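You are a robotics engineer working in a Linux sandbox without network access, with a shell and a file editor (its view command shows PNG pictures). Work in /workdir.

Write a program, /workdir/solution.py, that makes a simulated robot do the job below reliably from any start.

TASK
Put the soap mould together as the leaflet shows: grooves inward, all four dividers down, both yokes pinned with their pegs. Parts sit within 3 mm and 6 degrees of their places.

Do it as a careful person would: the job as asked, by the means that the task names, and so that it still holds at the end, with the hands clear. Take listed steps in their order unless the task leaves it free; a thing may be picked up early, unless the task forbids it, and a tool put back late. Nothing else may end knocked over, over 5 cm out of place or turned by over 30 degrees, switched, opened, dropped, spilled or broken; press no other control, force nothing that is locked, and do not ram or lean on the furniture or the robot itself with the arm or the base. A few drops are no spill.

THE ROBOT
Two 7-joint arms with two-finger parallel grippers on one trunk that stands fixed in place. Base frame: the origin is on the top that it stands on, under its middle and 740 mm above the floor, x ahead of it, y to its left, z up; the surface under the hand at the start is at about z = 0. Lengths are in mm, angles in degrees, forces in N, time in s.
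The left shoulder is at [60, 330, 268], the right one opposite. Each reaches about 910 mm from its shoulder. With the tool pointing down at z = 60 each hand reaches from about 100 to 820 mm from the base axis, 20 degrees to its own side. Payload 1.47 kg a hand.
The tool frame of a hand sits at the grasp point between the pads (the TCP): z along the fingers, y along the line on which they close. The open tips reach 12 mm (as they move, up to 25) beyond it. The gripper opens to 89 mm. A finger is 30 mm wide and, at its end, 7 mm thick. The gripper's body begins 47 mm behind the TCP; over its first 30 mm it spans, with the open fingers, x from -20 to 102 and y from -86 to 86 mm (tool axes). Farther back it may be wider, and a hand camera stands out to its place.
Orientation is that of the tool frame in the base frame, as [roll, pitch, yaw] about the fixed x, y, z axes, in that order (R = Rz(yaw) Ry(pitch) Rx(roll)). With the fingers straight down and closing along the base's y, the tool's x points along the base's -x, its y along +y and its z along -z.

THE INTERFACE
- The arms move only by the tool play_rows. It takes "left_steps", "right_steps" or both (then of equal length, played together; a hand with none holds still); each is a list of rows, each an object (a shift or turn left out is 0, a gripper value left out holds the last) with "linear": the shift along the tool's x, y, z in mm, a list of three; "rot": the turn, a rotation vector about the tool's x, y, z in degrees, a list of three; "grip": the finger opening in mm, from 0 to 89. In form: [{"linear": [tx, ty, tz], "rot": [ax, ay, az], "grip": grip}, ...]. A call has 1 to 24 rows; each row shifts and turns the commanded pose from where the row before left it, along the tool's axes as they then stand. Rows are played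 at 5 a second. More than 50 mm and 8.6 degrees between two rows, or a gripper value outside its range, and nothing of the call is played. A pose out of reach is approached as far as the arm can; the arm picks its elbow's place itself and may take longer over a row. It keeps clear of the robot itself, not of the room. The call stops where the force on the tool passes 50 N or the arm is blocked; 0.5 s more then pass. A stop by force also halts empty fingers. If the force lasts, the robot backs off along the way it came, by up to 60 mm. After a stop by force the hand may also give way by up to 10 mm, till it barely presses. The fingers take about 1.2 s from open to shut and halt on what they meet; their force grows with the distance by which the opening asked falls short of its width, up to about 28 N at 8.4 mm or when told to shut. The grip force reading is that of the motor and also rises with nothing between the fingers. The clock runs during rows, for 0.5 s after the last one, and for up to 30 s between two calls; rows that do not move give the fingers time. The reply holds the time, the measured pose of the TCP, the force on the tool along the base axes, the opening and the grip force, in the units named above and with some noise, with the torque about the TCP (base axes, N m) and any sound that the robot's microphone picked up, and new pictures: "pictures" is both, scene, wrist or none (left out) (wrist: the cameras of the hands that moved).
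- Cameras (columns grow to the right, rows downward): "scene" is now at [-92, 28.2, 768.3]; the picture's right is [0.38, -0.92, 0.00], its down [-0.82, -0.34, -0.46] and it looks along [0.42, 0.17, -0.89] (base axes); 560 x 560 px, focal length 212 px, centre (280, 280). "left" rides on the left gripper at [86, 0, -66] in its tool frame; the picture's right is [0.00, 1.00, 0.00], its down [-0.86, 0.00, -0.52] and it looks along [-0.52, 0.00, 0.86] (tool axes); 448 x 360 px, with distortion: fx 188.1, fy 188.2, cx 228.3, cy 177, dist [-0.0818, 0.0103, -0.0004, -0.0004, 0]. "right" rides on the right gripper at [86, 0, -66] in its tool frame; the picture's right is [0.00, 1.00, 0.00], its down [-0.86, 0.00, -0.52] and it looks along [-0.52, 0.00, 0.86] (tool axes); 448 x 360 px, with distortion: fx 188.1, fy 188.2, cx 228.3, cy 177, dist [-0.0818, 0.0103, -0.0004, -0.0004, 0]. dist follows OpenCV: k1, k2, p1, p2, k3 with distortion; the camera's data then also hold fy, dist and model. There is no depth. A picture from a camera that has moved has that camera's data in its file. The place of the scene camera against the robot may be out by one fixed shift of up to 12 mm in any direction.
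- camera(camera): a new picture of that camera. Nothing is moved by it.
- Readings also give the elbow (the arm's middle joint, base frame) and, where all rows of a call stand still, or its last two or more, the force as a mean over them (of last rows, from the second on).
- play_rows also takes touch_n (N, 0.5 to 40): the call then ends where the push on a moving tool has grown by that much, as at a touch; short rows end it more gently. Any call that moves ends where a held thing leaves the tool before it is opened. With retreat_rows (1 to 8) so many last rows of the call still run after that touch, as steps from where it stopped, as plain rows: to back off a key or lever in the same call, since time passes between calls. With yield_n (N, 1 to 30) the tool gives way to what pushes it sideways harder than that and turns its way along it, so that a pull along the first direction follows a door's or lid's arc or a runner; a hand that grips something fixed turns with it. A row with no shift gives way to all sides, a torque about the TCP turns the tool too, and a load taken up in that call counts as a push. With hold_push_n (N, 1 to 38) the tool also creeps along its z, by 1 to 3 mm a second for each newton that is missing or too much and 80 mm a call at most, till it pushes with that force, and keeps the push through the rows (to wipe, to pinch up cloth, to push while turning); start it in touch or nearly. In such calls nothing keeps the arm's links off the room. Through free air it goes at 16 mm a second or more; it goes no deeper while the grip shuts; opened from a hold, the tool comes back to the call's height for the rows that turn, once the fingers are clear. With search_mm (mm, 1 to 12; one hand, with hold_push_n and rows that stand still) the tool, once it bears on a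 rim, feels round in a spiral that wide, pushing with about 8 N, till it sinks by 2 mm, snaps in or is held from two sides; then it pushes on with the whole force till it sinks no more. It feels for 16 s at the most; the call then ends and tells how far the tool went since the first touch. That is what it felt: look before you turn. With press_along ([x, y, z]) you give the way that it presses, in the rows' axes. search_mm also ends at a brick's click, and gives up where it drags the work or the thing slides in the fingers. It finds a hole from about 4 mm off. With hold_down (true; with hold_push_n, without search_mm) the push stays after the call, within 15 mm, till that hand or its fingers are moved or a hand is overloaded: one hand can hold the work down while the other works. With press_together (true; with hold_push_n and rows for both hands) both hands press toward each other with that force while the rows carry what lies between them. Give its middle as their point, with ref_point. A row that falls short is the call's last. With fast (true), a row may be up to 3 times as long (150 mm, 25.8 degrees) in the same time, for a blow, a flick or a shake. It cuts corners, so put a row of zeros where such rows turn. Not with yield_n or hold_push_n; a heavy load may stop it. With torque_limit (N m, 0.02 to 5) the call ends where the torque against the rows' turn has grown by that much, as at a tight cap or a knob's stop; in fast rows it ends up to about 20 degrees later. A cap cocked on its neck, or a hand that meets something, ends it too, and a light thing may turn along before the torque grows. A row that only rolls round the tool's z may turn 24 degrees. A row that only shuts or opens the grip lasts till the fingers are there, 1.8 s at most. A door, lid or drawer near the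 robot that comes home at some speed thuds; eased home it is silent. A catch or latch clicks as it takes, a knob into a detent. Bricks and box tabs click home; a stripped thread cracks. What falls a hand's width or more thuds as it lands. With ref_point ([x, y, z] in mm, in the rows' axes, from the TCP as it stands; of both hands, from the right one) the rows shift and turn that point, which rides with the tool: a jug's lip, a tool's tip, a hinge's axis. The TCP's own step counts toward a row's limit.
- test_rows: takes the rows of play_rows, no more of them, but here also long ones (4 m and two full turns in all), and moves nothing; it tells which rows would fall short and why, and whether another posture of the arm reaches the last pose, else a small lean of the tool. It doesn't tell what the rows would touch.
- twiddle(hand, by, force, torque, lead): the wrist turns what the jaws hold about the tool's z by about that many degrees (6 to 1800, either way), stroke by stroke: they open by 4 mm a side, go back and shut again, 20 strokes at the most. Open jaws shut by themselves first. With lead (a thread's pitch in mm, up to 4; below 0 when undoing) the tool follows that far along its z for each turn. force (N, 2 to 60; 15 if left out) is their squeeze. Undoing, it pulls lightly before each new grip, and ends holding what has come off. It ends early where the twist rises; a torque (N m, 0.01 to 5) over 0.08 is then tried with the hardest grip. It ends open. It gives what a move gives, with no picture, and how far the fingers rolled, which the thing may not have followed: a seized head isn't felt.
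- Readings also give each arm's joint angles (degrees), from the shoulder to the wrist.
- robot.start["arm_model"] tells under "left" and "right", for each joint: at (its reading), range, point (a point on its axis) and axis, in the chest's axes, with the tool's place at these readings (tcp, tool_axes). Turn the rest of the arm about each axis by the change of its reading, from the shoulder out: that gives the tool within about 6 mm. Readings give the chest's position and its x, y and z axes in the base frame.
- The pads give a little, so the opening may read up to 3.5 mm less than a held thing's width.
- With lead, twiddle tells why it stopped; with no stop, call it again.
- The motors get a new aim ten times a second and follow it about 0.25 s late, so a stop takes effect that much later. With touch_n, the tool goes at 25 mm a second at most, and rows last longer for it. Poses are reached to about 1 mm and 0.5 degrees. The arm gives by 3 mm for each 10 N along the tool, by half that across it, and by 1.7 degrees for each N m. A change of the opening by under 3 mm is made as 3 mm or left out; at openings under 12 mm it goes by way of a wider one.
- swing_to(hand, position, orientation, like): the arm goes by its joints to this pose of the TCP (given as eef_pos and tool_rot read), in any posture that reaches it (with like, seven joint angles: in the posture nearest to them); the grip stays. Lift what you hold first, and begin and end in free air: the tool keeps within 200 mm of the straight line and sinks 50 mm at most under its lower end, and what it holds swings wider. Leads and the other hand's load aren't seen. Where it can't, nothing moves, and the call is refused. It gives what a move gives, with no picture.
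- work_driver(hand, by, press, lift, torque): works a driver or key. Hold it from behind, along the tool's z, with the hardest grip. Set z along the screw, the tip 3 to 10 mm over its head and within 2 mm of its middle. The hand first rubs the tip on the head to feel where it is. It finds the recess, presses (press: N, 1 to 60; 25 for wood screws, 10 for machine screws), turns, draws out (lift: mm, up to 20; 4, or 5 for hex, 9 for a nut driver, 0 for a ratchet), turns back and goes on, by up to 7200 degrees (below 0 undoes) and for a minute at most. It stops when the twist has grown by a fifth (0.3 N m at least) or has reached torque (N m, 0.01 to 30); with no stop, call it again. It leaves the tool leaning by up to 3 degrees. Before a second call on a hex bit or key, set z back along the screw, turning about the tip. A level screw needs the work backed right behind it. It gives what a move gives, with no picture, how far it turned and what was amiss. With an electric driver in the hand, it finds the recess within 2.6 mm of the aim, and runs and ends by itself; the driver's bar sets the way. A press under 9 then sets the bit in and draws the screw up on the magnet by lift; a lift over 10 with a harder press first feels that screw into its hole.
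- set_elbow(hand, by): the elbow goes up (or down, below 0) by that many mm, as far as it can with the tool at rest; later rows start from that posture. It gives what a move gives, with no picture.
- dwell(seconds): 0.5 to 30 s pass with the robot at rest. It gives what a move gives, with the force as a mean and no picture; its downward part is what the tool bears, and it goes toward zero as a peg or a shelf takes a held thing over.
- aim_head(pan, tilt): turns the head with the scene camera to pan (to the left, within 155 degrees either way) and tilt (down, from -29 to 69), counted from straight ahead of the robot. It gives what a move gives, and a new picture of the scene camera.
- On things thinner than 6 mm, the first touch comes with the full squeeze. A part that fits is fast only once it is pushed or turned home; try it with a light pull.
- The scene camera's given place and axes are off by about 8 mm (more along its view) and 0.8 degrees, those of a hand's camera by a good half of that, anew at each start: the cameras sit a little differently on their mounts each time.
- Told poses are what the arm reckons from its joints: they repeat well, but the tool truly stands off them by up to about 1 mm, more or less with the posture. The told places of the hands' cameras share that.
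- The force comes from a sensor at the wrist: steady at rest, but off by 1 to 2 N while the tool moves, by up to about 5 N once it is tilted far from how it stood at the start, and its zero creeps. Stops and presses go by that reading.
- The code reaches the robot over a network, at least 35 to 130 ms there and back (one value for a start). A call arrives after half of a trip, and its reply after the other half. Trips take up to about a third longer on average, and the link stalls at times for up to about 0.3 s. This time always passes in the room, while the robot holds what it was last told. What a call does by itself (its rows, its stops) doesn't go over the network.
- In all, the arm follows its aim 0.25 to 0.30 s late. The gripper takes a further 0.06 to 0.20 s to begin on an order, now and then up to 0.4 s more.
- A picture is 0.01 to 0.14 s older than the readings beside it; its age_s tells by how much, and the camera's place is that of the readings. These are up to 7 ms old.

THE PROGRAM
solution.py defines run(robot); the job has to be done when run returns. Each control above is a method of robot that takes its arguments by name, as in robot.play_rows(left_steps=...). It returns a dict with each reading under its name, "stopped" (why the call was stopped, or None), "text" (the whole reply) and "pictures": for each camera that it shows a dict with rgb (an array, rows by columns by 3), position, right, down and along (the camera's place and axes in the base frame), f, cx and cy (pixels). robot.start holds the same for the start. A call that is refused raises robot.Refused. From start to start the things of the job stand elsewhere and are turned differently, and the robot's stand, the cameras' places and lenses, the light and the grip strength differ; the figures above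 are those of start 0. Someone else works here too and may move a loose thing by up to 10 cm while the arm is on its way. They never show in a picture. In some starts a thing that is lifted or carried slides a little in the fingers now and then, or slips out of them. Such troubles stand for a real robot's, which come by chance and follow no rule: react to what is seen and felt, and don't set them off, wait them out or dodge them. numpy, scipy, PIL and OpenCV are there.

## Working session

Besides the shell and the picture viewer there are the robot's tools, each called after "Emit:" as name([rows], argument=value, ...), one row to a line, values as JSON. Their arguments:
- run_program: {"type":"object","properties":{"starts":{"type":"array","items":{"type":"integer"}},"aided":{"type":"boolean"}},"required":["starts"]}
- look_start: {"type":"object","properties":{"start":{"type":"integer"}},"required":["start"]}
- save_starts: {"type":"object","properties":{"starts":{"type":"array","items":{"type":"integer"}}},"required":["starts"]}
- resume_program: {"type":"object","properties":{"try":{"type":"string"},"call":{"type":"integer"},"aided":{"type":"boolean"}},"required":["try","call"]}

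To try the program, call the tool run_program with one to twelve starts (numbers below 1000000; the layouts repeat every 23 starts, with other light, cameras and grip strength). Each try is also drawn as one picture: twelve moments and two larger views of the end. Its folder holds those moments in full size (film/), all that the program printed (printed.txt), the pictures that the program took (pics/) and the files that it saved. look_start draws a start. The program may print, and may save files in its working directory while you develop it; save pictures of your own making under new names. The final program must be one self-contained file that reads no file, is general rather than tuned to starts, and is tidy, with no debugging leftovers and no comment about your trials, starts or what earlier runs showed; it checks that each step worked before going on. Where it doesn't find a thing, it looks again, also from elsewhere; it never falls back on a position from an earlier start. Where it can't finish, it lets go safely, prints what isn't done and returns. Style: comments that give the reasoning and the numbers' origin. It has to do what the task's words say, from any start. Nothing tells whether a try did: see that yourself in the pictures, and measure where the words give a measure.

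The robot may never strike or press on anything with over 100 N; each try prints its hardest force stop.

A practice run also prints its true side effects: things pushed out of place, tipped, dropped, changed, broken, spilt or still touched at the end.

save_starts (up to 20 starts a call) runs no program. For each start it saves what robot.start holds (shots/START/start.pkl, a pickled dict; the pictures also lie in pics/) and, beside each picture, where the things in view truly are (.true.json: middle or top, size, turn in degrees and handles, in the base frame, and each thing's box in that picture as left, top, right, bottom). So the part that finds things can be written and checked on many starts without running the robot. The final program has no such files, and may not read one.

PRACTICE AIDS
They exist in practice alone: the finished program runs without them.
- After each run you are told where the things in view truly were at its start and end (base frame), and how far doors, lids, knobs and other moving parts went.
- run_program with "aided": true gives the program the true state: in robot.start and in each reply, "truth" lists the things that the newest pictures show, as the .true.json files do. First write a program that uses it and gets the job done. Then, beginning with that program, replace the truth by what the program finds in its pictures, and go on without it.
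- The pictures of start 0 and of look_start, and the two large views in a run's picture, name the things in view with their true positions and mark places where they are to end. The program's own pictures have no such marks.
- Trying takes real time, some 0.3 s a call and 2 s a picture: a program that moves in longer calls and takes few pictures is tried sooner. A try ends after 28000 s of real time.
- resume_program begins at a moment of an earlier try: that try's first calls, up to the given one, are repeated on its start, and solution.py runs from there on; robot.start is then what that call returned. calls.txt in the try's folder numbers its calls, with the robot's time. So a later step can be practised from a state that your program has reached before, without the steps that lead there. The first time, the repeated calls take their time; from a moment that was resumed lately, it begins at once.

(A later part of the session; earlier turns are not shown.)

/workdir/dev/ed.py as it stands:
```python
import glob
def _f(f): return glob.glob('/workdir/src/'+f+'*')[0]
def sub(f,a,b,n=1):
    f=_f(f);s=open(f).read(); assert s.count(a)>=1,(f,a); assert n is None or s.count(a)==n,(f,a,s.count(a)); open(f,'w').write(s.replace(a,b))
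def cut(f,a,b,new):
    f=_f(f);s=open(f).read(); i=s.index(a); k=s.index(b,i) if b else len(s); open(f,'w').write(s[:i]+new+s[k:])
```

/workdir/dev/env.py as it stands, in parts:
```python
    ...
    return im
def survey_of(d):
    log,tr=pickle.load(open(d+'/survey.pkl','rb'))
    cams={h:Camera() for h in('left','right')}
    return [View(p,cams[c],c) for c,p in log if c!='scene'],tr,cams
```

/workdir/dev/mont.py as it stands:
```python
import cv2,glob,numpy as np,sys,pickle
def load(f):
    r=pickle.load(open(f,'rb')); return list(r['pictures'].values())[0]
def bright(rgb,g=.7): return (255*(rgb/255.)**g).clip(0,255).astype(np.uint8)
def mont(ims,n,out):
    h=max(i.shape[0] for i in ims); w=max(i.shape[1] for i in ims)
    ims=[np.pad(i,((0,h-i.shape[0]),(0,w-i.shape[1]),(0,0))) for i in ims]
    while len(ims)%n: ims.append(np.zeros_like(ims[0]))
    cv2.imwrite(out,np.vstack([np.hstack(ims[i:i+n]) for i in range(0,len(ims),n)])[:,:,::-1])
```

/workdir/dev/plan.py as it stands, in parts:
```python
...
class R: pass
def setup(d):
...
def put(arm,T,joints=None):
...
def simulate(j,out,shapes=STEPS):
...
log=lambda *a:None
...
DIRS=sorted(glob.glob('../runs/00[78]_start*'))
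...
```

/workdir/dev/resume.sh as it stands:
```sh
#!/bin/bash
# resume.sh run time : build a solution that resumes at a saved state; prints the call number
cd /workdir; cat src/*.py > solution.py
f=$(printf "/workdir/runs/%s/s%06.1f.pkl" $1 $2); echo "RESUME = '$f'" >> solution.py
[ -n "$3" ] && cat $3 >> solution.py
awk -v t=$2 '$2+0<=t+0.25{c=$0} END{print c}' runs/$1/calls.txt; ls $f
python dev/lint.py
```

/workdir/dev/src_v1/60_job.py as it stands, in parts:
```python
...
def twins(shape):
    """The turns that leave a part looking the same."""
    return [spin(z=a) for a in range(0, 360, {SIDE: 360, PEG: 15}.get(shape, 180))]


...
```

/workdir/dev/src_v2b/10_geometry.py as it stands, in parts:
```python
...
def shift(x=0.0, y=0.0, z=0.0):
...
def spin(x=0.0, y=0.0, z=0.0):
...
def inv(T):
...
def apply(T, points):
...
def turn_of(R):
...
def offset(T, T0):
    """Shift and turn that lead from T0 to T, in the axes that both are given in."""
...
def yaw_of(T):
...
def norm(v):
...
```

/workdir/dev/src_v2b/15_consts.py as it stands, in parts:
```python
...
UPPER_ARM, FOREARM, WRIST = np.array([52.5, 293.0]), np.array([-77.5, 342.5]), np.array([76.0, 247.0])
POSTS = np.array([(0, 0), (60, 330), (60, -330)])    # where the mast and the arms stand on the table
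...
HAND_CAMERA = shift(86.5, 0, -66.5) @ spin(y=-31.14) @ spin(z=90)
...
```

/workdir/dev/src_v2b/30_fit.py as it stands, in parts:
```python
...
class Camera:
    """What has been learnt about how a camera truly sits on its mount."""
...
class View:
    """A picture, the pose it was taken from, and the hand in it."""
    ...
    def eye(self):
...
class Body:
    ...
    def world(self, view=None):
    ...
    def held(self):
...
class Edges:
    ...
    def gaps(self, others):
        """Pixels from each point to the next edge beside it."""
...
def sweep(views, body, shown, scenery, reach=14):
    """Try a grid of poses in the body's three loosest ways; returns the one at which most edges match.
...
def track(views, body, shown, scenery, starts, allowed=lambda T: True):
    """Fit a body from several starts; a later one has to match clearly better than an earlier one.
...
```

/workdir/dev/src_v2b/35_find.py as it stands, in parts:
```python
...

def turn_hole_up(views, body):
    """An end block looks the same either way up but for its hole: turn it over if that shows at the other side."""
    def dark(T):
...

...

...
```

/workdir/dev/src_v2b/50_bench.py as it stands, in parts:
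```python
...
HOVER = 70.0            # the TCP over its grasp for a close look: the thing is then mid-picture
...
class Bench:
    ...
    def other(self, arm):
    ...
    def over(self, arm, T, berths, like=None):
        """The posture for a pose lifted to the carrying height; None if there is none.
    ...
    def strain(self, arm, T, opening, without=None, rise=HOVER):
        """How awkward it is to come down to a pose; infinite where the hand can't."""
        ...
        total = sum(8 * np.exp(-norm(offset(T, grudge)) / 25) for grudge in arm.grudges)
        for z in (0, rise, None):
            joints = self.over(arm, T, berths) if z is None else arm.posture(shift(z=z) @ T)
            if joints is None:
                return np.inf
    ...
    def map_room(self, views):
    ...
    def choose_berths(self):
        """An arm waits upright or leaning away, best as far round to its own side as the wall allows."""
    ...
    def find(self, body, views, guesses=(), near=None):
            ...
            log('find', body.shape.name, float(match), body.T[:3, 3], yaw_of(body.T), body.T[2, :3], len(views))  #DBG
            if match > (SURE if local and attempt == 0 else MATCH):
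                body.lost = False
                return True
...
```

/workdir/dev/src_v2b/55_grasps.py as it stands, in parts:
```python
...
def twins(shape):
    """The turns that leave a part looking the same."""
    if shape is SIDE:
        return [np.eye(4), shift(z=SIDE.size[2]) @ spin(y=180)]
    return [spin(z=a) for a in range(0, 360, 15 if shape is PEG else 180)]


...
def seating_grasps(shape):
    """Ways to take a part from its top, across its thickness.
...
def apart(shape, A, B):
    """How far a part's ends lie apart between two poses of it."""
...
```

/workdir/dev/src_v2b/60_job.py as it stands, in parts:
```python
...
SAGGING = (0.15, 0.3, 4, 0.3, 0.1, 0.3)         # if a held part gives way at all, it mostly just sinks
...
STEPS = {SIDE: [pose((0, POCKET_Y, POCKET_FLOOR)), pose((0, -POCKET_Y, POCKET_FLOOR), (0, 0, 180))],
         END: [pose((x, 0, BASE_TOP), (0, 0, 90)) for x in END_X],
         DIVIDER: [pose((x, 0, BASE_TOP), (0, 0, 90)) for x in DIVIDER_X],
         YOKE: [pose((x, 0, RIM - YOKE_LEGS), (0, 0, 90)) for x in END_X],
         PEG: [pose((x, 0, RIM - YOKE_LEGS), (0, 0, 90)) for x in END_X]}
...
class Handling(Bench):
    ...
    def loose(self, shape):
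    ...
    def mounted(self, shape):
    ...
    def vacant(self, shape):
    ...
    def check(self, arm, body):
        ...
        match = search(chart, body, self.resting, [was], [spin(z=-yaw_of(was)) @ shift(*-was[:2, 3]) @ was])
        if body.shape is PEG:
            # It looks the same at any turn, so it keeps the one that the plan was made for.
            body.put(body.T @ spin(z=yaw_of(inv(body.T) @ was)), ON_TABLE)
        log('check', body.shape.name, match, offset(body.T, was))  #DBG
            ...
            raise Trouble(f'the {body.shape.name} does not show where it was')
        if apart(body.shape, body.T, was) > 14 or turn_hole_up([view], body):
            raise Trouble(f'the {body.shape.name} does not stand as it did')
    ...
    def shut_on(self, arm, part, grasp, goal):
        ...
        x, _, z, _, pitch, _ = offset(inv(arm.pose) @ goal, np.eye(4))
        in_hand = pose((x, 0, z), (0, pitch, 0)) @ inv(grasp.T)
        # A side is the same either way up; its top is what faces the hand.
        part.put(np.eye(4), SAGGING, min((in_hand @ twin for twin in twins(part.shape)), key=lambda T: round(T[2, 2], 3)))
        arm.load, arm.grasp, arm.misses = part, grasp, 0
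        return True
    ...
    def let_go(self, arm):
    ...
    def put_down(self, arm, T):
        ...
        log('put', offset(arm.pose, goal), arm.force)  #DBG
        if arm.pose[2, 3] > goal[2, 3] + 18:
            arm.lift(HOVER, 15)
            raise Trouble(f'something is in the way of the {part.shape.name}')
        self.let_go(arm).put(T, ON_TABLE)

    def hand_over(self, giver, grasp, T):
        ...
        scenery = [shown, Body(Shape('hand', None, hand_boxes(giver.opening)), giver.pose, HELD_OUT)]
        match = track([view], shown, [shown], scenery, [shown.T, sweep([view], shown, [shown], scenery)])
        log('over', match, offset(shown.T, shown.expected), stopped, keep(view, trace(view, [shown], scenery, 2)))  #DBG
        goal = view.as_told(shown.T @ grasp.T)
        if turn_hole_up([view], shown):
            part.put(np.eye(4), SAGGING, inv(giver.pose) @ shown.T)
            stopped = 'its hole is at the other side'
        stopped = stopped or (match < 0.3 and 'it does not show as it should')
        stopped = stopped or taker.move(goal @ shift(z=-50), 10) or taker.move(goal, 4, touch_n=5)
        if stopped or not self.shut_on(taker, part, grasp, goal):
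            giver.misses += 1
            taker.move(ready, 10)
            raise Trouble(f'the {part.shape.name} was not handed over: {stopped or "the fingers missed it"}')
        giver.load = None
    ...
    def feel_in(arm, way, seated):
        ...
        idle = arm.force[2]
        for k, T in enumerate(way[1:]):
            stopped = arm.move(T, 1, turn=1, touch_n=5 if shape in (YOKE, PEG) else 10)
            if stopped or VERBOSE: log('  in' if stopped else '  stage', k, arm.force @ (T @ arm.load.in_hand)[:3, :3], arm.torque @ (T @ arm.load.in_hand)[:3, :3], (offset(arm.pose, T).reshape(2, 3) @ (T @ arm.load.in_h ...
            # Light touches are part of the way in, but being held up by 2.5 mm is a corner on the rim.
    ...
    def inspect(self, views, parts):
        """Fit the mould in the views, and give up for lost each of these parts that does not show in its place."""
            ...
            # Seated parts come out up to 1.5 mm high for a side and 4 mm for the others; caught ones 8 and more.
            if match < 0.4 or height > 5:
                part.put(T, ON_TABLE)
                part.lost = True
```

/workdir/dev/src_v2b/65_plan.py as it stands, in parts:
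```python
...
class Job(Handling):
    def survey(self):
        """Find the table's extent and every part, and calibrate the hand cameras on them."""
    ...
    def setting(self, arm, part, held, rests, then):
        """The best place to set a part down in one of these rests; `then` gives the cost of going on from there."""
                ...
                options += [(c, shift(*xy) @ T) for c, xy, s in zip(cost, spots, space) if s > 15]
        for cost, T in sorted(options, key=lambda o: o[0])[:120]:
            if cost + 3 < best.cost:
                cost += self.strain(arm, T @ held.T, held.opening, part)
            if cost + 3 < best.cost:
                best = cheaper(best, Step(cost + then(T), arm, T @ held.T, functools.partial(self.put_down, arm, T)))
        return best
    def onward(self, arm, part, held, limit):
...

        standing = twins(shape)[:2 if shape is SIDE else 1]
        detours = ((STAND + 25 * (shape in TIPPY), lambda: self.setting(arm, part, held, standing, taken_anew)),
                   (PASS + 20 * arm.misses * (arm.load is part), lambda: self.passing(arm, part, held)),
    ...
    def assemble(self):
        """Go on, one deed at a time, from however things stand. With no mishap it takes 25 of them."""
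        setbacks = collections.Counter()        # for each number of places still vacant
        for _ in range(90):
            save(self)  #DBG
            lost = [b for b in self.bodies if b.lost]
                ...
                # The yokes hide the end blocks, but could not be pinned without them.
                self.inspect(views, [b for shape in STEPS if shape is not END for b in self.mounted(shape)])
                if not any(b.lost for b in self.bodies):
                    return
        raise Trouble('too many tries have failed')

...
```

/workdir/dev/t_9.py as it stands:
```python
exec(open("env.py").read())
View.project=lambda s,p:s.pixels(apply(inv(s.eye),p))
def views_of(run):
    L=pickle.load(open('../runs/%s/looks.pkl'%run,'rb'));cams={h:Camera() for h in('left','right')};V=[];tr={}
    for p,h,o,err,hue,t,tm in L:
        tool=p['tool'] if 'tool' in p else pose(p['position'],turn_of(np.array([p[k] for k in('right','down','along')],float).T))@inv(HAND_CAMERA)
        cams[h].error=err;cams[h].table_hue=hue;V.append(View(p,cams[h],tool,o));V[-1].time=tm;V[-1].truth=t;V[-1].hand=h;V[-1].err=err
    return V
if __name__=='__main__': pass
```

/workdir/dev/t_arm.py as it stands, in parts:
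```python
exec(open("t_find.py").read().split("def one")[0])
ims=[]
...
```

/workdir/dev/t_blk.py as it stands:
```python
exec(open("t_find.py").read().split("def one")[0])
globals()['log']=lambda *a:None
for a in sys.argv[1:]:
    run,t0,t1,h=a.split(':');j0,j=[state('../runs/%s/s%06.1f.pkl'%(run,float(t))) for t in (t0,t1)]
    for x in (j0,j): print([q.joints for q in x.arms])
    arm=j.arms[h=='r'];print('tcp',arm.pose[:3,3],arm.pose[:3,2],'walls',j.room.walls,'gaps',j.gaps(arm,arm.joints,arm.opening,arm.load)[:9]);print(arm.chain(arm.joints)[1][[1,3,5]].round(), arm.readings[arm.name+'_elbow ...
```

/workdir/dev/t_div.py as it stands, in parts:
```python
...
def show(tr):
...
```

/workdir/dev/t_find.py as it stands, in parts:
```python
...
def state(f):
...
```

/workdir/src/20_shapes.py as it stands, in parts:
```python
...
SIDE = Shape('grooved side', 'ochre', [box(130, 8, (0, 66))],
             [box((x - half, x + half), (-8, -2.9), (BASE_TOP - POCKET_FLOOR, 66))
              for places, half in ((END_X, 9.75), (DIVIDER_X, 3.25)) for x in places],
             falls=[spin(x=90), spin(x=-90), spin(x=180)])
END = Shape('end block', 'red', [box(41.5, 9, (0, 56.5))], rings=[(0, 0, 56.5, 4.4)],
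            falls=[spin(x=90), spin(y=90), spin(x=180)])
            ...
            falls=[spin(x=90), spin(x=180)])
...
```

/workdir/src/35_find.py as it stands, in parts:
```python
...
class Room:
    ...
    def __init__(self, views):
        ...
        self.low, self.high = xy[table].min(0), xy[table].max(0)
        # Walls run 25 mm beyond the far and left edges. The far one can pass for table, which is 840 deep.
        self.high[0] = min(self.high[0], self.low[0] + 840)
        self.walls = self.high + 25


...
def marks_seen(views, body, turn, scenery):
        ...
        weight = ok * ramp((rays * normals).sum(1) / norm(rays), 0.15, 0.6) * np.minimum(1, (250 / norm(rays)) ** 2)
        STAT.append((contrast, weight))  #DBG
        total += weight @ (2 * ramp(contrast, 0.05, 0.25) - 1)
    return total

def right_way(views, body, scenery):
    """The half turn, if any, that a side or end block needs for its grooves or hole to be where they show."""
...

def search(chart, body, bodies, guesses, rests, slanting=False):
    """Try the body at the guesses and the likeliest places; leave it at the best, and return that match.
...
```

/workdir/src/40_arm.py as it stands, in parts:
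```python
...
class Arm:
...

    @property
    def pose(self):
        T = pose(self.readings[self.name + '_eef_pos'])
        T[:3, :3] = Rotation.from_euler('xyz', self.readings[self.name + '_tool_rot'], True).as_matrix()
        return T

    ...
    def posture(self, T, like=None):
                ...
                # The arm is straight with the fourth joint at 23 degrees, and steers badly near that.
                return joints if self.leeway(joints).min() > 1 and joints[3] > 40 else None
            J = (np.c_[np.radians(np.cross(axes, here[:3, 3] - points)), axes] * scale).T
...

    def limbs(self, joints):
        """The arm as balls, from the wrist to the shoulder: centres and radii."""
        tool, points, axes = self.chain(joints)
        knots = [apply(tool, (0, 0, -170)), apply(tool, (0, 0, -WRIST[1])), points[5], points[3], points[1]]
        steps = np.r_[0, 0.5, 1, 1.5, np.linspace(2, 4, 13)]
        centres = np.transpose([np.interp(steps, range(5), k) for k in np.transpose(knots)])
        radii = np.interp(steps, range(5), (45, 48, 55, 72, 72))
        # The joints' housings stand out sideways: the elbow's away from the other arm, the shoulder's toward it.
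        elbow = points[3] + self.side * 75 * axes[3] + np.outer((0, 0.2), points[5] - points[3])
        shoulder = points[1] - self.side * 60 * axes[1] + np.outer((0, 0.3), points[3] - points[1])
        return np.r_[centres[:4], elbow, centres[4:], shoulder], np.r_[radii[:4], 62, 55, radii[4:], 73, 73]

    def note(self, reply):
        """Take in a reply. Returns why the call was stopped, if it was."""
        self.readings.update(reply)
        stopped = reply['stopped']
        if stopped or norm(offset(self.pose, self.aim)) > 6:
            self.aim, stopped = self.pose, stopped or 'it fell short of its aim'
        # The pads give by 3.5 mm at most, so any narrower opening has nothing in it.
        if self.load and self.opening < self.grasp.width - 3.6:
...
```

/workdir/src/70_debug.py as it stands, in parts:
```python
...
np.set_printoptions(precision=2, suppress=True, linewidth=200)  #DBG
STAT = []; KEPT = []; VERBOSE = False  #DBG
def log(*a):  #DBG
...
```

View /workdir/dev/a.png

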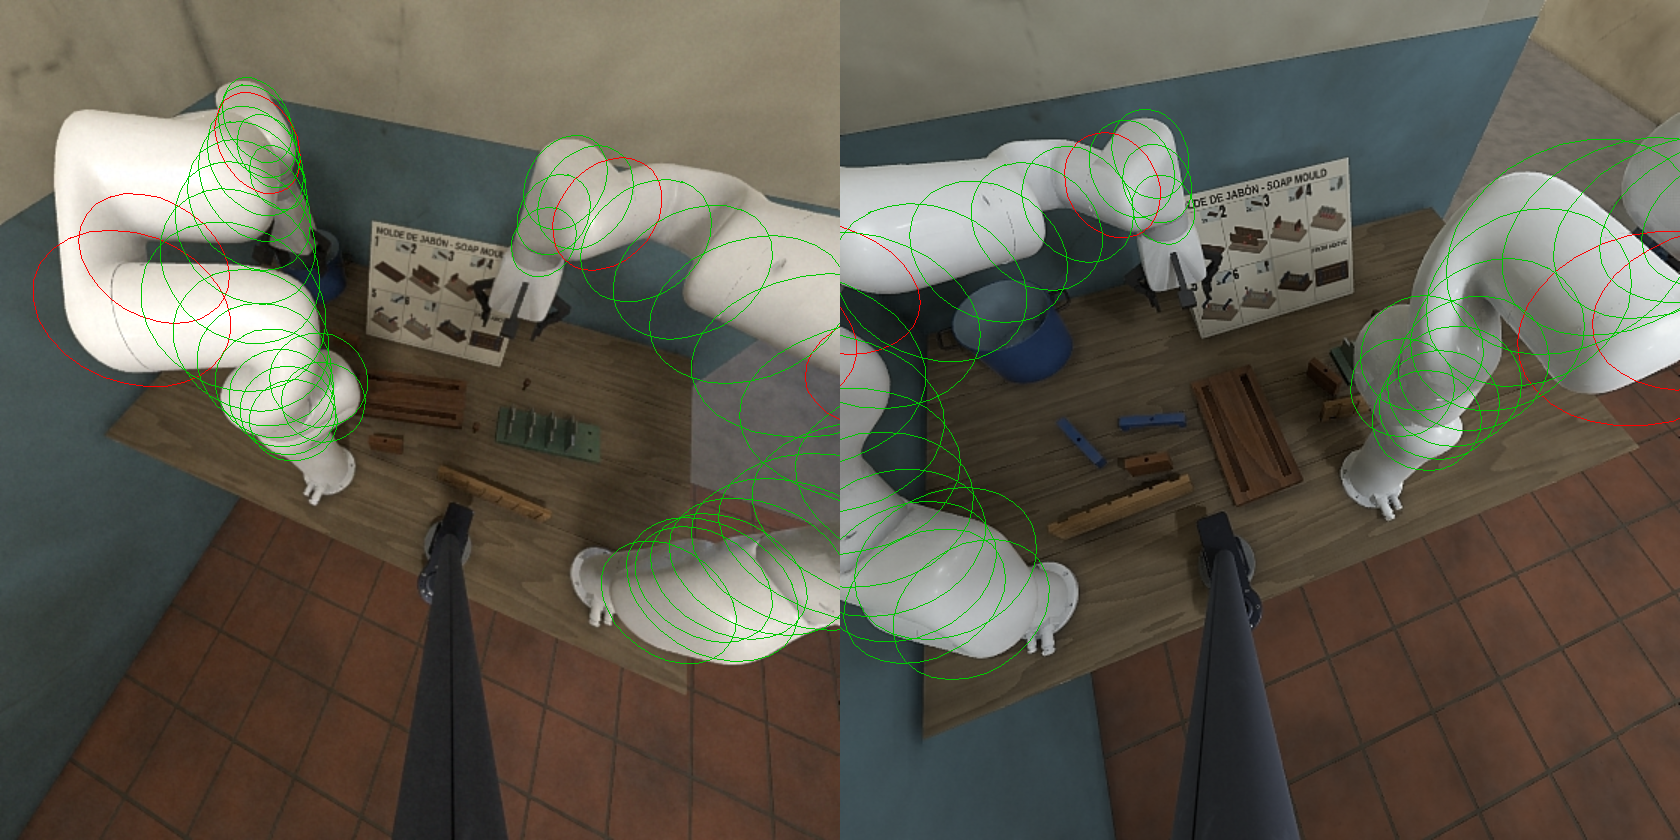

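```bash
cd /workdir/dev; cat > e3.py <<'E'
exec(open('ed.py').read())
cut('40','    def limbs','    def note','''    def limbs(self, joints):
        """The arm as balls, from the wrist to the shoulder: centres and radii."""
        tool, points, axes = self.chain(joints)
        shoulder, elbow, wrist = points[[1, 3, 5]]
        # The forearm leaves the elbow at its outer side and bends round to its own axis, 78 mm off the elbow's.
        bend, outward = wrist + axes[4] * (axes[4] @ (elbow - wrist)), self.side * 75 * axes[3]
        knots = [apply(tool, (0, 0, -170)), apply(tool, (0, 0, -WRIST[1])), wrist, 0.7 * bend + 0.3 * wrist,
                 bend + outward, elbow + outward, elbow, shoulder]
        steps = np.r_[0, 0.5, 1, 1.5, np.linspace(2, 3, 5), 3.5, 4, 5, np.linspace(6, 7, 7)]
        centres = np.transpose([np.interp(steps, range(8), k) for k in np.transpose(knots)])
        # The shoulder's housing stands out at the inner side.
        housing = shoulder - self.side * 60 * axes[1] + np.outer((0, 0.3), elbow - shoulder)
        return np.r_[centres, housing], np.r_[np.interp(steps, range(8), (45, 48, 55, 58, 58, 62, 72, 72)), 73, 73]

''')
sub('40','self.leeway(joints).min() > 1 and','self.leeway(joints).min() > 3 and')
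sub('40','''        if stopped or norm(offset(self.pose, self.aim)) > 6:
            self.aim, stopped = self.pose, stopped or 'it fell short of its aim'
''','''        short = norm(offset(self.pose, self.aim))
        if stopped or short > 6:
            log('  short', self.name, float(short), stopped, self.joints, reply['text'].split('time:')[0][:300])  #DBG
            self.aim = self.pose
        stopped = stopped or (short > 10 and 'it fell short of its aim')
''')
sub('40','''    @property
    def torque(self):
        return np.array(self.readings[self.name + '_wrist_torque'])

''','')
sub('40',"            log('  short',","            if not stopped or 'blocked' in stopped: log('  short',")
sub('60'," arm.torque @ (T @ arm.load.in_hand)[:3, :3],","")
sub('60',"for k, T in enumerate(way[1:]):","for T in way[1:]:")
sub('60',"else '  stage', k, ","else '  stage', [W is T for W in way].index(True) - 1, ")
# which way round
cut('35','def right_way','def search','''def right_way(views, body, scenery, like):
    """The pose of a side or end block, with the half turn that puts its grooves or hole where they show.

    Where the pictures can't tell, it counts as having turned least from the pose `like`.
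    """
    if body.shape not in MARKS:
        return body.T
    middle = shift(z=body.shape.size[2] / 2)
    turns = [middle @ pose(turn=turn) @ inv(middle) for turn in [(0, 0, 0), *180 * np.eye(3)]]
    log('  marks', np.array([marks_seen(views, body, turn, scenery) for turn in turns]))  #DBG
    return body.T @ max(turns, key=lambda turn: marks_seen(views, body, turn, scenery)
                        - norm(turn_of(inv(like) @ body.T @ turn)) / 400)


''')
sub('35',"        STAT.append((contrast, weight))  #DBG\n","")
sub('70',"STAT = []; ","")
sub('50',"            turn_hole_up(views, body)\n","            body.put(right_way(views, body, self.resting, guesses[0] if guesses else body.T), ON_TABLE)\n")
sub('60','''        if body.shape is PEG:
            # It looks the same at any turn, so it keeps the one that the plan was made for.
''','''        body.put(right_way([view], body, self.resting, was), ON_TABLE)
        if body.shape is PEG:
            # It looks the same at any turn, so it keeps the one that the plan was made for.
''')
sub('60',"body.T, was) > 14 or turn_hole_up([view], body):","body.T, was) > 14:")
sub('60','''        in_hand = pose((x, 0, z), (0, pitch, 0)) @ inv(grasp.T)
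        # A side is the same either way up; its top is what faces the hand.
        part.put(np.eye(4), SAGGING, min((in_hand @ twin for twin in twins(part.shape)), key=lambda T: round(T[2, 2], 3)))
''','''        part.put(np.eye(4), SAGGING, pose((x, 0, z), (0, pitch, 0)) @ inv(grasp.T))
''')
sub('60','''        match = track([view], shown, [shown], scenery, [shown.T, sweep([view], shown, [shown], scenery)])
''','''        # It may have slid toward the giver's finger tips.
        starts = [shift(*slid * giver.pose[:3, 2]) @ shown.T for slid in (0, 5, 10)]
        match = track([view], shown, [shown], scenery, [*starts, sweep([view], shown, [shown], scenery)])
''')
sub('60','''        if turn_hole_up([view], shown):
            part.put(np.eye(4), SAGGING, inv(giver.pose) @ shown.T)
            stopped = 'its hole is at the other side'
        stopped = stopped or (match < 0.3 and 'it does not show as it should')
''','''        stopped = stopped or (match < 0.3 and 'it does not show as it should')
        turned = right_way([view], shown, scenery, shown.T)
        if not stopped and apart(part.shape, turned, shown.T) > 1:
            part.put(np.eye(4), SAGGING, inv(giver.pose) @ turned)
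            stopped = 'it is the other way round'
''')
sub('60','''            if match < 0.4 or height > 5:
''','''            turned = apart(part.shape, right_way(views, part, self.resting, part.T), part.T) > 1
            if match < 0.4 or height > 5 or turned:
''')
sub('60','''        if arm.pose[2, 3] > goal[2, 3] + 18:
            arm.lift(HOVER, 15)
            raise Trouble(f'something is in the way of the {part.shape.name}')
        self.let_go(arm).put(T, ON_TABLE)
''','''        early = arm.pose[2, 3] > goal[2, 3] + 18
        # If it meets something too early wherever it goes, it does not sit in the fingers as was thought.
        if early and arm.misses < 3:
            arm.misses += 1
            arm.lift(HOVER, 15)
            raise Trouble(f'something is in the way of the {part.shape.name}')
        self.let_go(arm).put(T, ON_TABLE)
        part.lost = early
''')
sub('55','''    if shape is SIDE:
        return [np.eye(4), shift(z=SIDE.size[2]) @ spin(y=180)]
    return [spin(z=a) for a in range(0, 360, 15 if shape is PEG else 180)]
''','''    return [spin(z=a) for a in range(0, 360, {SIDE: 360, PEG: 15}.get(shape, 180))]
''')
sub('65','''        standing = twins(shape)[:2 if shape is SIDE else 1]
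''','')
sub('65',"self.setting(arm, part, held, standing, taken_anew)","self.setting(arm, part, held, shape.rests[:1], taken_anew)")
sub('65','''        for cost, T in sorted(options, key=lambda o: o[0])[:120]:
            if cost + 3 < best.cost:
                cost += self.strain(arm, T @ held.T, held.opening, part)
''','''        for cost, T in sorted(options, key=lambda o: o[0])[:120]:
            if cost + 3 < best.cost:
                # The finger tips may well meet the table a moment before the part does.
                cost += self.strain(arm, shift(z=4) @ T @ held.T, held.opening, part)
''')
E
python e3.py; OMP_NUM_THREADS=1 python t_arm.py;  OMP_NUM_THREADS=1 python t_blk.py 027_start17:65.4:100.8:l 027_start17:279.1:301.0:l | grep gaps; cat plan.py
```

```text
tcp [162.2 147.4 214. ] [ 0.    0.26 -0.96] walls [785. 559.] gaps [197.97 249.24  -1.11  72.07 288.07 103.21  92.9  349.85 302.35]
tcp [235.2 204.9 242.4] [ 0.    0.24 -0.97] walls [785. 559.] gaps [225.23 361.82   8.08 170.7  388.55  55.98  58.74 325.3  208.49]
exec(open("env.py").read())
class R: pass
def setup(d):
    s=int(d.split('start')[1]);r=R();r.start=pickle.load(open(f'../shots/{s}/start.pkl','rb'))
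    V,tr,cams=survey_of(d)
    for h in cams: first_calibration([v for v in V if v.hand==h])
    j=Job(r);j.bodies=true_bodies(tr);j.base=[b for b in j.bodies if b.shape is BASE][0]
    j.room=Room(V,j.bodies);j.choose_berths()
    for a in j.arms: put(a,a.chain(a.berths[0])[0])
    return s,j
def put(arm,T,joints=None):
    arm.aim=T;q=arm.posture(T,joints);arm.readings[arm.name+'_joint angles']=joints if q is None else q
    arm.readings[arm.name+'_eef_pos']=T[:3,3];arm.readings[arm.name+'_tool_rot']=Rotation.from_matrix(T[:3,:3]).as_euler('xyz',True)
def go(arm,way,goal=None): put(arm,arm.chain(way[-1])[0] if goal is None else goal,way[-1])
Arm.go=go
def hold(arm,part,g):
    part.put(np.eye(4),SAGGING,inv(g.T));arm.load=part;arm.grasp=g;arm.misses=0;arm.readings[arm.name+'_gripper_width']=g.width
def simulate(j,out,shapes=STEPS):
    for sh in shapes:
        for _ in range(14):
            if not j.loose(sh): break
            t=time.time();st=j.plan(sh);t=time.time()-t
            if not st.do:
                out.append('NO-%s %s'%(sh.name,[b.middle.round() for b in j.loose(sh) if not b.held]));j.bodies=[b for b in j.bodies if b not in j.loose(sh)]
                for a in j.arms: a.load=None
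                break
            n=st.do.func.__name__;a=st.do.args;arm=st.arm
            if st.cost>8 or t>5: out.append('%s:%s%s %.0f(%.0fs)'%(sh.name[:3],arm.name[0],n[:4],st.cost,t))
            try:
                if n=='take':
                    j.travel(arm,above(st.goal,HOVER),[st.goal,*a[3]]);hold(arm,a[1],a[2])
                    if not a[2].seats: out[-1]+='w%.0f'%a[2].width
                elif n=='insert':
                    j.travel(arm,shift(z=100)@st.goal,[st.goal]);put(arm,shift(z=50)@st.goal,arm.joints);arm.unload().put(a[1],IN_MOULD[sh],j.base)
                elif n=='put_down':
                    j.travel(arm,shift(z=HOVER)@st.goal,[st.goal]);put(arm,shift(z=50)@st.goal,arm.joints);arm.unload().put(a[1],ON_TABLE);out[-1]+='up%.0f'%a[1][2,2]
                else:
                    j.travel(arm,st.goal);tk=j.other(arm);G=a[2]@a[1].T;way=j.route(tk,G@shift(z=-140),arm.joints)
                    if not way: raise Trouble('taker')
                    tk.go(way,G);hold(tk,arm.load,a[1]);arm.load=None;put(arm,st.goal@shift(z=-140),arm.joints)
            except Trouble as e: out.append('!'+str(e));arm.grudges.append(st.goal)
def one(d):
    s,j=setup(d);out=[];t=time.time();simulate(j,out)
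    print(s,' '.join(out),'%.0fs'%(time.time()-t),flush=True)
log=lambda *a:None
from multiprocessing import Pool
cv2.setNumThreads(0)
DIRS=sorted(glob.glob('../runs/00[78]_start*'))
if __name__=='__main__': Pool(2).map(one,DIRS,1)
```

View /workdir/dev/a.png

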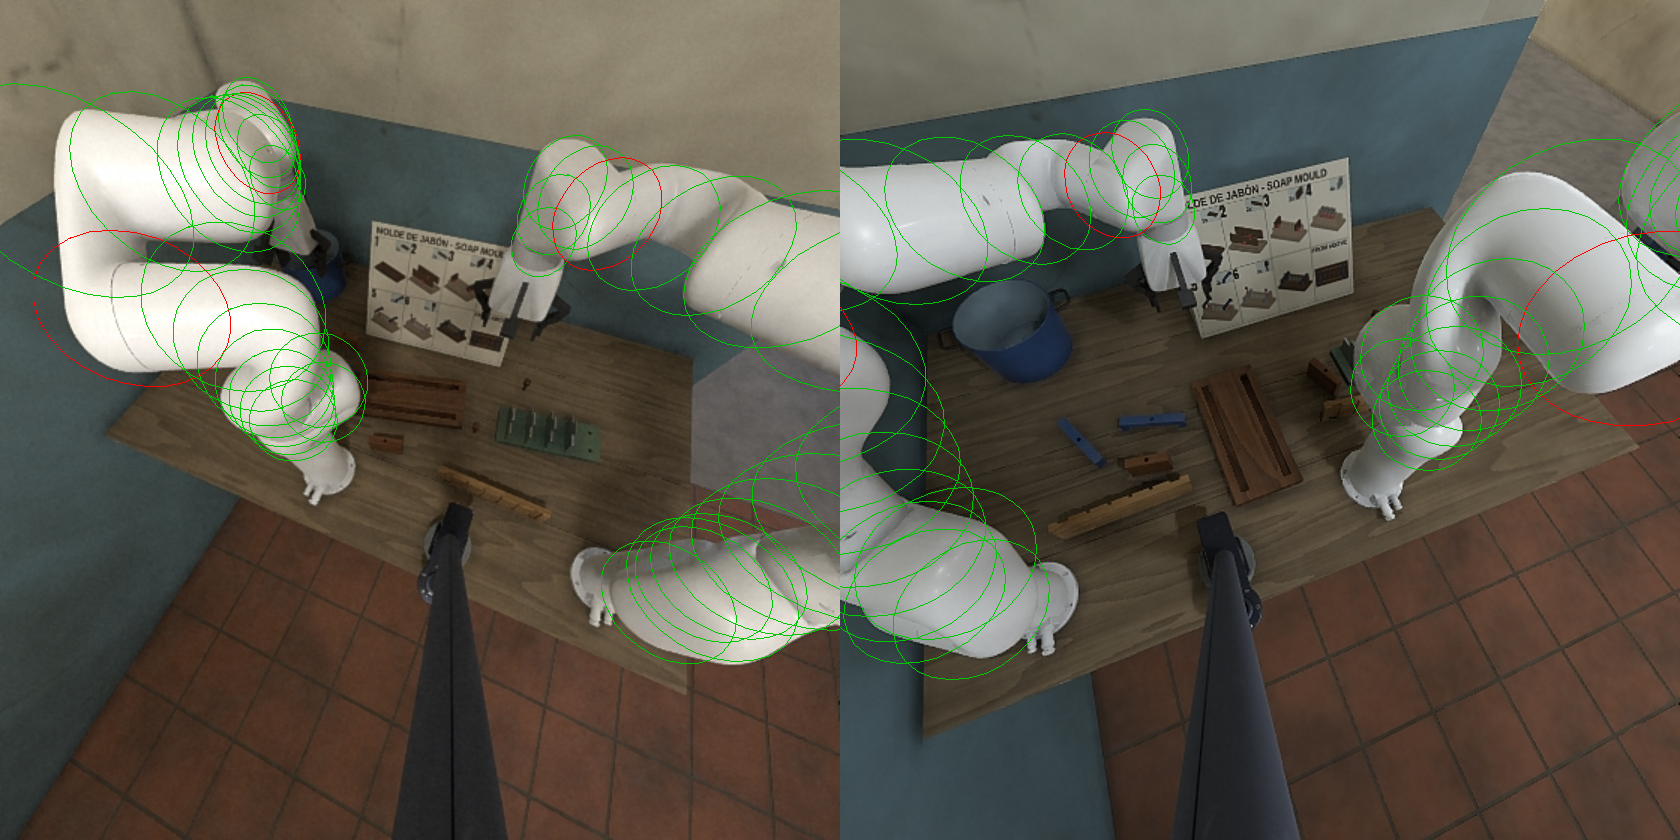

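```bash
cd /workdir/dev; ls -d ../runs/02[3-7]_* | sed 's/.*runs.//' | tr '\n' ' '; python - <<'E'
s=open('env.py').read()
s=s[:s.index('def survey_of')]+'''def survey_of(d):
    log,tr=pickle.load(open(d+'/survey.pkl','rb'))
    cams={h:Camera() for h in('left','right')};V=[]
    for c,p in log:
        if c!='scene':
            V.append(View(p,cams[c],pose(p['position'],turn_of(np.array([p[k] for k in('right','down','along')],float).T))@inv(HAND_CAMERA),89));V[-1].hand=c
    return V,tr,cams
'''
open('env.py','w').write(s)
s=open('plan.py').read()
s=s.replace("j.room=Room(V,j.bodies);j.choose_berths()","j.map_room(V)")
s=s.replace("    for a in j.arms: put(a,a.chain","    if os.environ.get('ROOM'): print(s,j.room.high,[(t['name'],t['centre'],t.get('size')) for t in tr if 'wall' in t['name'] or 'table' in t['name']])\n    for a in j.arms: put(a,a.chain")
open('plan.py','w').write(s)
exec(open('ed.py').read())
sub('35',"""        # Walls run 25 mm beyond the far and left edges. The far one can pass for table, which is 840 deep.
        self.high[0] = min(self.high[0], self.low[0] + 840)
        self.walls = self.high + 25
""","""        # Walls run 25 mm beyond the far and left edges, of which 20 are kept as a margin.
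        # The far one can pass for table, which is 840 deep.
        self.high[0] = min(self.high[0], self.low[0] + 840)
        self.walls = self.high + 5
""")
E
time ROOM=1 OMP_NUM_THREADS=1 python plan.py 2>&1 | cut -c1-220 | sort -n
```

```text
023_start0 023_start1 023_start10 023_start11 023_start13 023_start16 023_start18 023_start19 023_start20 023_start22 023_start7 023_start9 024_start10 025_start19 026_start1 026_start20 027_start12 027_start14 027_start15 027_start16 027_start17 027_start2 027_start21 027_start3 027_start4 027_start5 027_start6 027_start8 0  19s
0 [760. 924.] []
1 [760. 672.] []
1 gro:ltake 8(1s) end:ltake 9(1s) yok:ltake 11(1s) yok:linse 9(0s) 12s
2 [760. 726.] []
2 gro:rtake 22(4s) end:ltake 14(0s) 18s
3  17s
3 [760. 822.] []
4 [760. 720.] []
4 gro:rtake 14(0s) 14s
5 [ 766. 1014.] []
5 end:ltake 8(1s) yok:ltake 9(0s) peg:ltake 2(6s) 19s
6 [760. 720.] []
6 gro:ltake 15(1s) end:ltake 28(2s)w83 end:lput_ 22(1s)up1 peg:rtake 10(1s) 17s
7 [760. 828.] []
7 end:rtake 8(1s) yok:ltake 9(0s) peg:rtake 2(6s) 19s
8 [766. 822.] []
8 peg:ltake 8(5s) 17s
9 [766. 624.] []
9 yok:ltake 15(1s) 29s
10 [760. 618.] []
10 gro:rtake 10(1s) 14s
12 [ 760. 1020.] []
12 gro:rtake 11(1s) end:ltake 8(0s) 19s
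17  11s
17 [760. 522.] []
20  9s
20 [754. 726.] []
real	2m27.594s
user	4m4.341s
sys	0m1.886s
```

```bash
cd /workdir/dev; python - <<'E'
s=open('plan.py').read()
s=s.replace('exec(open("env.py").read())','exec(open("t_find.py").read().split("def one")[0])')
i,k=s.index('def setup'),s.index('def put')
s=s[:i]+'''def setup(d):
    s=int(d.split('start')[1]);f=sorted(glob.glob(d+'/s*.pkl'))[0];j=state(f);V=[v for v in views_of(d[8:]) if v.time<=float(f[-10:-4])+.1]
    for v in V: v.camera=[a for a in j.arms if a.name==v.hand][0].camera
    j.furniture=[];j.map_room(V)
    for a in j.arms: put(a,a.chain(a.berths[0])[0])
    return s,j
'''+s[k:]
s=s.replace("DIRS=sorted(glob.glob('../runs/00[78]_start*'))","DIRS=list({int(d.split('start')[1])%23:d for d in sorted(glob.glob('../runs/02[37]_start*')) if not sys.argv[1:] or d.split('start')[1] in sys.argv[1:]}.values())")
open('plan.py','w').write(s)
E
time OMP_NUM_THREADS=1 python plan.py 2>&1 | cut -c1-220 | sort -n
```

```text
0  18s
1 end:ltake 9(1s) yok:ltake 14(1s) yok:linse 8(0s) 12s
2 gro:rtake 21(4s) end:ltake 14(0s) 18s
3  16s
4 gro:rtake 14(0s) 15s
5 end:ltake 8(1s) yok:ltake 9(0s) peg:ltake 2(6s) 18s
6 gro:ltake 15(1s) end:ltake 28(3s)w83 end:lput_ 22(1s)up1 peg:rtake 10(2s) 17s
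7 end:ltake 8(1s) yok:ltake 9(0s) peg:rtake 2(6s) 18s
8 peg:ltake 9(4s) 15s
9 yok:ltake 15(1s) 25s
10 gro:rtake 10(1s) 13s
11 end:ltake 30(3s)w83 end:lput_ 24(1s)up1 peg:rtake 8(3s) 18s
12 gro:rtake 11(1s) end:ltake 8(0s) 21s
13 end:ltake 32(33s)w83 end:lput_ 28(8s)up1 57s
14 gro:ltake 14(1s) peg:ltake 2(10s) 25s
15 peg:rtake 2(7s) 19s
16 end:ltake 9(1s) yok:ltake 10(0s) peg:ltake 8(4s) 14s
17  10s
18 gro:rtake 8(1s) peg:ltake 2(6s) 21s
19 gro:rtake 12(1s) end:ltake 31(2s)w83 end:lput_ 24(0s)up1 peg:rtake 3(5s) 21s
20 yok:ltake 8(0s) peg:rtake 1(20s) peg:rtake 73(24s)w18 peg:rput_ 64(4s)up0 peg:ltake 42(57s)w7 peg:lhand 37(4s) 118s
21 gro:ltake 9(1s) 17s
22 gro:rtake 18(1s) 16s
real	5m0.102s
user	9m25.552s
sys	0m3.529s
```

```bash
cd /workdir/dev; cat > t_why.py <<'E'
exec(open("plan.py").read().split("if __name__")[0])
for d in DIRS:
    s,j=setup(d);out=[];simulate(j,out,[SIDE])
    b=min(j.loose(END),key=lambda b:norm(POSTS-b.middle[:2]).min());print(s,b.middle,yaw_of(b.T))
    for g in seating_grasps(END):
        for a in j.arms:
            T=b.world()@g.T;R=[]
            for z in (0,70,None):
                q=j.over(a,T,j.other(a).berths) if z is None else a.posture(shift(z=z)@T)
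                if q is None: R.append(None);continue
                gp=j.gaps(a,q,g.opening,None,b,j.other(a).berths);R.append((int(gp.argmin()),round(gp.min()),round(a.leeway(q).min()),int(a.leeway(q).argmin())))
            if R[0] and R[0][1]>-12: print('  ',a.name,'%.1f'%g.cost,T[:3,2],R)
E
OMP_NUM_THREADS=1 python t_why.py 6 11 13 19
```

```text
11 [163.24 279.07  28.27] 72.16088141009156
   right 11.3 [ 0.15  0.48 -0.87] [(4, -4, 50, 6), (1, -33, 24, 6), (1, 12, 16, 6)]
13 [194.06 410.35  28.31] 120.23389775701409
   right 1.6 [-0.13  0.22 -0.97] [(1, 6, 44, 6), (1, 1, 43, 6), (1, 0, 42, 6)]
   right 1.6 [-0.13  0.22 -0.97] [(1, 6, 54, 3), (1, 1, 50, 3), (1, -2, 58, 3)]
   right 6.2 [-0.25  0.43 -0.87] [(1, 18, 64, 1), (4, 21, 60, 6), (1, 19, 54, 6)]
   right 6.2 [-0.25  0.43 -0.87] [(1, 18, 64, 1), (4, 20, 70, 1), (1, 17, 68, 3)]
   right 6.6 [-0.13  0.22 -0.97] [(1, 16, 47, 6), (1, 14, 45, 6), (1, 19, 42, 6)]
   right 6.6 [-0.13  0.22 -0.97] [(1, 16, 61, 1), (1, 14, 61, 3), (1, 18, 48, 3)]
   left 11.3 [ 0.25 -0.43 -0.87] [(5, 21, 4, 3), (5, 21, 9, 3), (6, 1, 20, 3)]
   left 11.3 [-0.25  0.43 -0.87] [(5, 25, 4, 3), (5, 25, 9, 3), (6, 23, 20, 3)]
   right 11.3 [-0.25  0.43 -0.87] [(4, 25, 67, 1), (4, 25, 63, 6), (1, 23, 57, 6)]
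   right 11.3 [-0.25  0.43 -0.87] [(1, 9, 60, 1), (1, 10, 56, 6), (1, 18, 51, 6)]
   right 11.3 [-0.25  0.43 -0.87] [(1, 9, 60, 1), (1, 10, 66, 1), (1, 18, 60, 3)]
   left 11.3 [-0.25  0.43 -0.87] [(5, 21, 4, 3), (5, 21, 9, 3), (6, 19, 20, 3)]
   right 11.3 [-0.25  0.43 -0.87] [(4, 21, 67, 1), (4, 21, 73, 1), (1, 19, 74, 3)]
   left 11.3 [ 0.25 -0.43 -0.87] [(19, 2, 4, 3), (5, 26, 9, 3), (6, 16, 20, 3)]
19 [ 46.26 136.86  28.54] 92.32260088173537
   left 6.6 [-0.01  0.26 -0.97] [(3, -2, 7, 3), (3, -2, 13, 3), (3, -2, 25, 3)]
6 [155.14 283.47  28.13] -119.02558674524877
```

```bash
cd /workdir/dev; cat > e4.py <<'E'
exec(open('ed.py').read())
sub('40','self.leeway(joints).min() > 3 and','self.leeway(joints).min() > 1 and')
sub('50','''        for z in (0, rise, None):
            joints = self.over(arm, T, berths) if z is None else arm.posture(shift(z=z) @ T)
''','''        # Close to its own foot the arm is folded to its limit, which may be passed half way down only.
        if arm.posture(above(T, rise / 2)) is None:
            return np.inf
        for z in (0, rise, None):
            joints = self.over(arm, T, berths) if z is None else arm.posture(above(T, z))
''')
E
python e4.py; OMP_NUM_THREADS=1 python plan.py 6 11 13 19 | cut -c1-220;  OMP_NUM_THREADS=1 python t_why.py 6 11 19; grep -h "plan end" ../runs/023_start{11,13,19}/log.txt ../runs/022_start6/log.txt | sed 's/array//g; s/  */ /g' | cut -c1-130
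```

```text
13 end:ltake 14(1s) 17s
11 end:ltake 30(3s)w83 end:lput_ 24(1s)up1 peg:rtake 8(3s) 19s
6 gro:ltake 8(1s) end:ltake 28(3s)w83 end:lput_ 22(1s)up1 peg:rtake 10(2s) 19s
19 gro:rtake 12(1s) end:ltake 31(3s)w83 end:lput_ 24(1s)up1 peg:rtake 2(6s) 23s
11 [163.24 279.07  28.27] 72.16088141009156
   left 11.3 [ 0.15  0.48 -0.87] [(5, -4, 1, 3), (5, -4, 8, 3), (6, -4, 19, 3)]
   right 11.3 [ 0.15  0.48 -0.87] [(4, -4, 50, 6), (1, -33, 24, 6), (1, 12, 16, 6)]
19 [ 46.26 136.86  28.54] 92.32260088173537
   left 6.6 [-0.01  0.26 -0.97] [(3, -2, 7, 3), (3, -2, 13, 3), (3, -2, 25, 3)]
6 [155.14 283.47  28.13] -119.02558674524877
plan end block 2.54 ('left', 'take', ([116.85, 106.43, 60.48]), ([-0.25, 0.08, -0.97]), np.float64(-18.71509916791851)) 0s
plan end block 0.54 ('left', 'insert', ([300.37, 11.96, 80.88]), ([-0.22, 0.14, -0.97]), np.float64(-32.13420161924027)) 0s
plan end block 30.58 ('left', 'take', ([169.87, 276.93, 32.33]), ([-0.48, 0.15, -0.87]), np.float64(-17.83759349695261)) 2s
plan end block 24.37 ('left', 'put_down', ([ 175.82, -116.64, 31.33]), ([-0.43, -0.25, -0.87]), np.float64(29.99999999999998)) 1s
plan end block 1.29 ('right', 'take', ([ 170. , -120. , 57.32]), ([-0., 0., -1.]), np.float64(-60.00000000000001)) 0s
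plan end block 0.51 ('right', 'insert', ([408.02, 190.36, 76.85]), ([-0., 0., -1.]), np.float64(147.83986885511217)) 0s
plan end block 1.16 ('left', 'take', ([138.68, 559.2 , 57.29]), ([-0., 0., -1.]), np.float64(153.40536977701206)) 0s
plan end block 0.47 ('left', 'insert', ([344.26, 164.27, 77.08]), ([ 0., 0., -1.]), np.float64(85.3452744705777)) 0s
plan end block 14.41 ('left', 'take', ([191.84, 414.17, 61.56]), ([ 0.25, -0.43, -0.87]), np.float64(120.23627944774456)) 0s
plan end block 6.28 ('left', 'insert', ([139.08, 177.71, 81.73]), ([ 0.04, 0.5 , -0.87]), np.float64(-94.68284625822123)) 0s
plan end block 2.42 ('left', 'take', ([417.91, 128.47, 60.48]), ([-0.01, -0.26, -0.97]), np.float64(88.58734732508523)) 1s
plan end block 0.68 ('left', 'insert', ([147.45, 1.04, 81.61]), ([-0.25, -0.07, -0.97]), np.float64(14.92108529721671)) 0s
plan end block 30.97 ('left', 'take', ([ 53.22, 137.15, 32.6 ]), ([-0.5 , -0.02, -0.87]), np.float64(-177.67662846417372)) 3s
plan end block 23.94 ('left', 'put_down', ([370. , 113.26, 30.79]), ([ 0. , 0.5 , -0.87]), np.float64(90.0)) 0s
plan end block 2.54 ('right', 'take', ([368.06, 120. , 60.36]), ([ 0.26, 0. , -0.97]), np.float64(180.0)) 0s
plan end block 0.90 ('right', 'insert', ([ 200.14, -200.13, 80.85]), ([-0.25, -0.07, -0.97]), np.float64(14.715981899141838)) 0s
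plan end block 3.06 ('right', 'take', ([366.7 , 116.48, 60.61]), ([ 0.26, -0.01, -0.97]), np.float64(-1.5305712437429408)) 0s
plan end block 1.40 ('right', 'insert', ([ 199.85, -200.2 , 81.77]), ([-0.25, -0.07, -0.97]), np.float64(-165.2839291461655)) 0s
plan end block 7.90 ('right', 'insert', ([ 199.9 , -201.44, 86.57]), ([-0.24, -0.07, -0.97]), np.float64(-165.6039392409735)) 0s
plan end block 0.55 ('right', 'take', ([418.95, 167.02, 57.29]), ([ 0., 0., -1.]), np.float64(129.08826235978842)) 0s
plan end block 0.41 ('right', 'insert', ([197.25, 114.85, 76.79]), ([-0., -0., -1.]), np.float64(-9.784342420824274)) 0s
plan end block 26.88 ('right', 'take', ([158.63, 282. , 33.55]), ([-0.23, 0.13, -0.97]), np.float64(-29.255909775139685)) 2s
plan end block 21.85 ('right', 'put_down', ([372.27, -3.93, 32.97]), ([-0.13, 0.22, -0.97]), np.float64(-60.00000000000002)) 1s
plan end block 0.59 ('left', 'take', ([370. , 0. , 57.32]), ([-0., -0., -1.]), np.float64(29.999999999999986)) 0s
plan end block 0.50 ('left', 'insert', ([158.59, -89.7 , 77.05]), ([-0., -0., -1.]), np.float64(170.04709882607267)) 0s
plan end block inf None 1s
```

```bash
cd /workdir/dev; cat > e5.py <<'E'
exec(open('ed.py').read())
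sub('50',"""            if match > (SURE if local and attempt == 0 else MATCH):
""","""            # A first look, and a find far from where the thing was lost, have to be more convincing.
            far = near is not None and norm(body.middle[:2] - near) > 300
            if match > (SURE if local and attempt == 0 else (MATCH + SURE) / 2 if far else MATCH):
""")
sub('65',"""        setbacks = collections.Counter()        # for each number of places still vacant
""","""        setbacks = collections.Counter()        # for each number of places still vacant
        doubted = set()                         # what the last look has sent for a closer one
""")
sub('65',"""                if not any(b.lost for b in self.bodies):
                    return
""","""                for body in doubted:
                    body.lost = False
                if not any(b.lost for b in self.bodies):
                    return
                doubted.update(b for b in self.bodies if b.lost)
""")
E
grep -n "part.put(T, ON_TABLE)" ../src/60_job.py; cat x_one.py
```

```text
274:                part.put(T, ON_TABLE)
def run(robot):
    job = Job(robot); restore(job)
    try:
        for _ in range(NSTEP):
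            due = [shape for shape in STEPS if job.vacant(shape)]
            step = job.plan(due[0]); log('plan', step.arm.name, step.do.func.__name__)
            step.do()
    except Trouble as t:
        log('TROUBLE', t)
    dump()
NSTEP = 1
```

```bash
cd /workdir/dev; cat > e6.py <<'E'
exec(open('ed.py').read())
cut('65',"                self.inspect(views, [b for shape in STEPS if shape is not END","        raise Trouble('too many","""                self.inspect(views, [b for shape in STEPS for b in self.mounted(shape) if shape is not END and b not in doubted])
                if all(b in doubted for b in self.bodies if b.lost):
                    return
                doubted.update(b for b in self.bodies if b.lost)
""")
sub('65',"# what the last look has sent for a closer one","# what has had a closer look since the final one")
E
python e6.py; cat > x_until.py <<'E'
_plan = Job.plan; N0 = []
def plan(self, shape):
    n = sum(len(self.vacant(s)) for s in STEPS); N0.append(n)
    if n <= N0[0] - NPART: raise KeyboardInterrupt
    return _plan(self, shape)
Job.plan = plan; NPART = 1
_run = run
def run(robot):
    try: _run(robot)
    except KeyboardInterrupt: print('enough')
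E
cd ..; bash dev/resume.sh 027_start8 120.2 dev/x_until.py
```

```text
54 120.2 s play_rows
/workdir/runs/027_start8/s0120.2.pkl
BAD {('doubted', 'genexpr'), ('doubted', 'assemble')}
unused: ['HOLDER_FLOOR']Traceback (most recent call last):
  File "/workdir/dev/e6.py", line 7, in <module>
    sub('65',"# what the last look has sent for a closer one","# what has had a closer look since the final one")
    ~~~^^^^^^^^^^^^^^^^^^^^^^^^^^^^^^^^^^^^^^^^^^^^^^^^^^^^^^^^^^^^^^^^^^^^^^^^^^^^^^^^^^^^^^^^^^^^^^^^^^^^^^^^^^
  File "<string>", line 4, in sub
AssertionError: ('/workdir/src/65_plan.py', '# what the last look has sent for a closer one')
```

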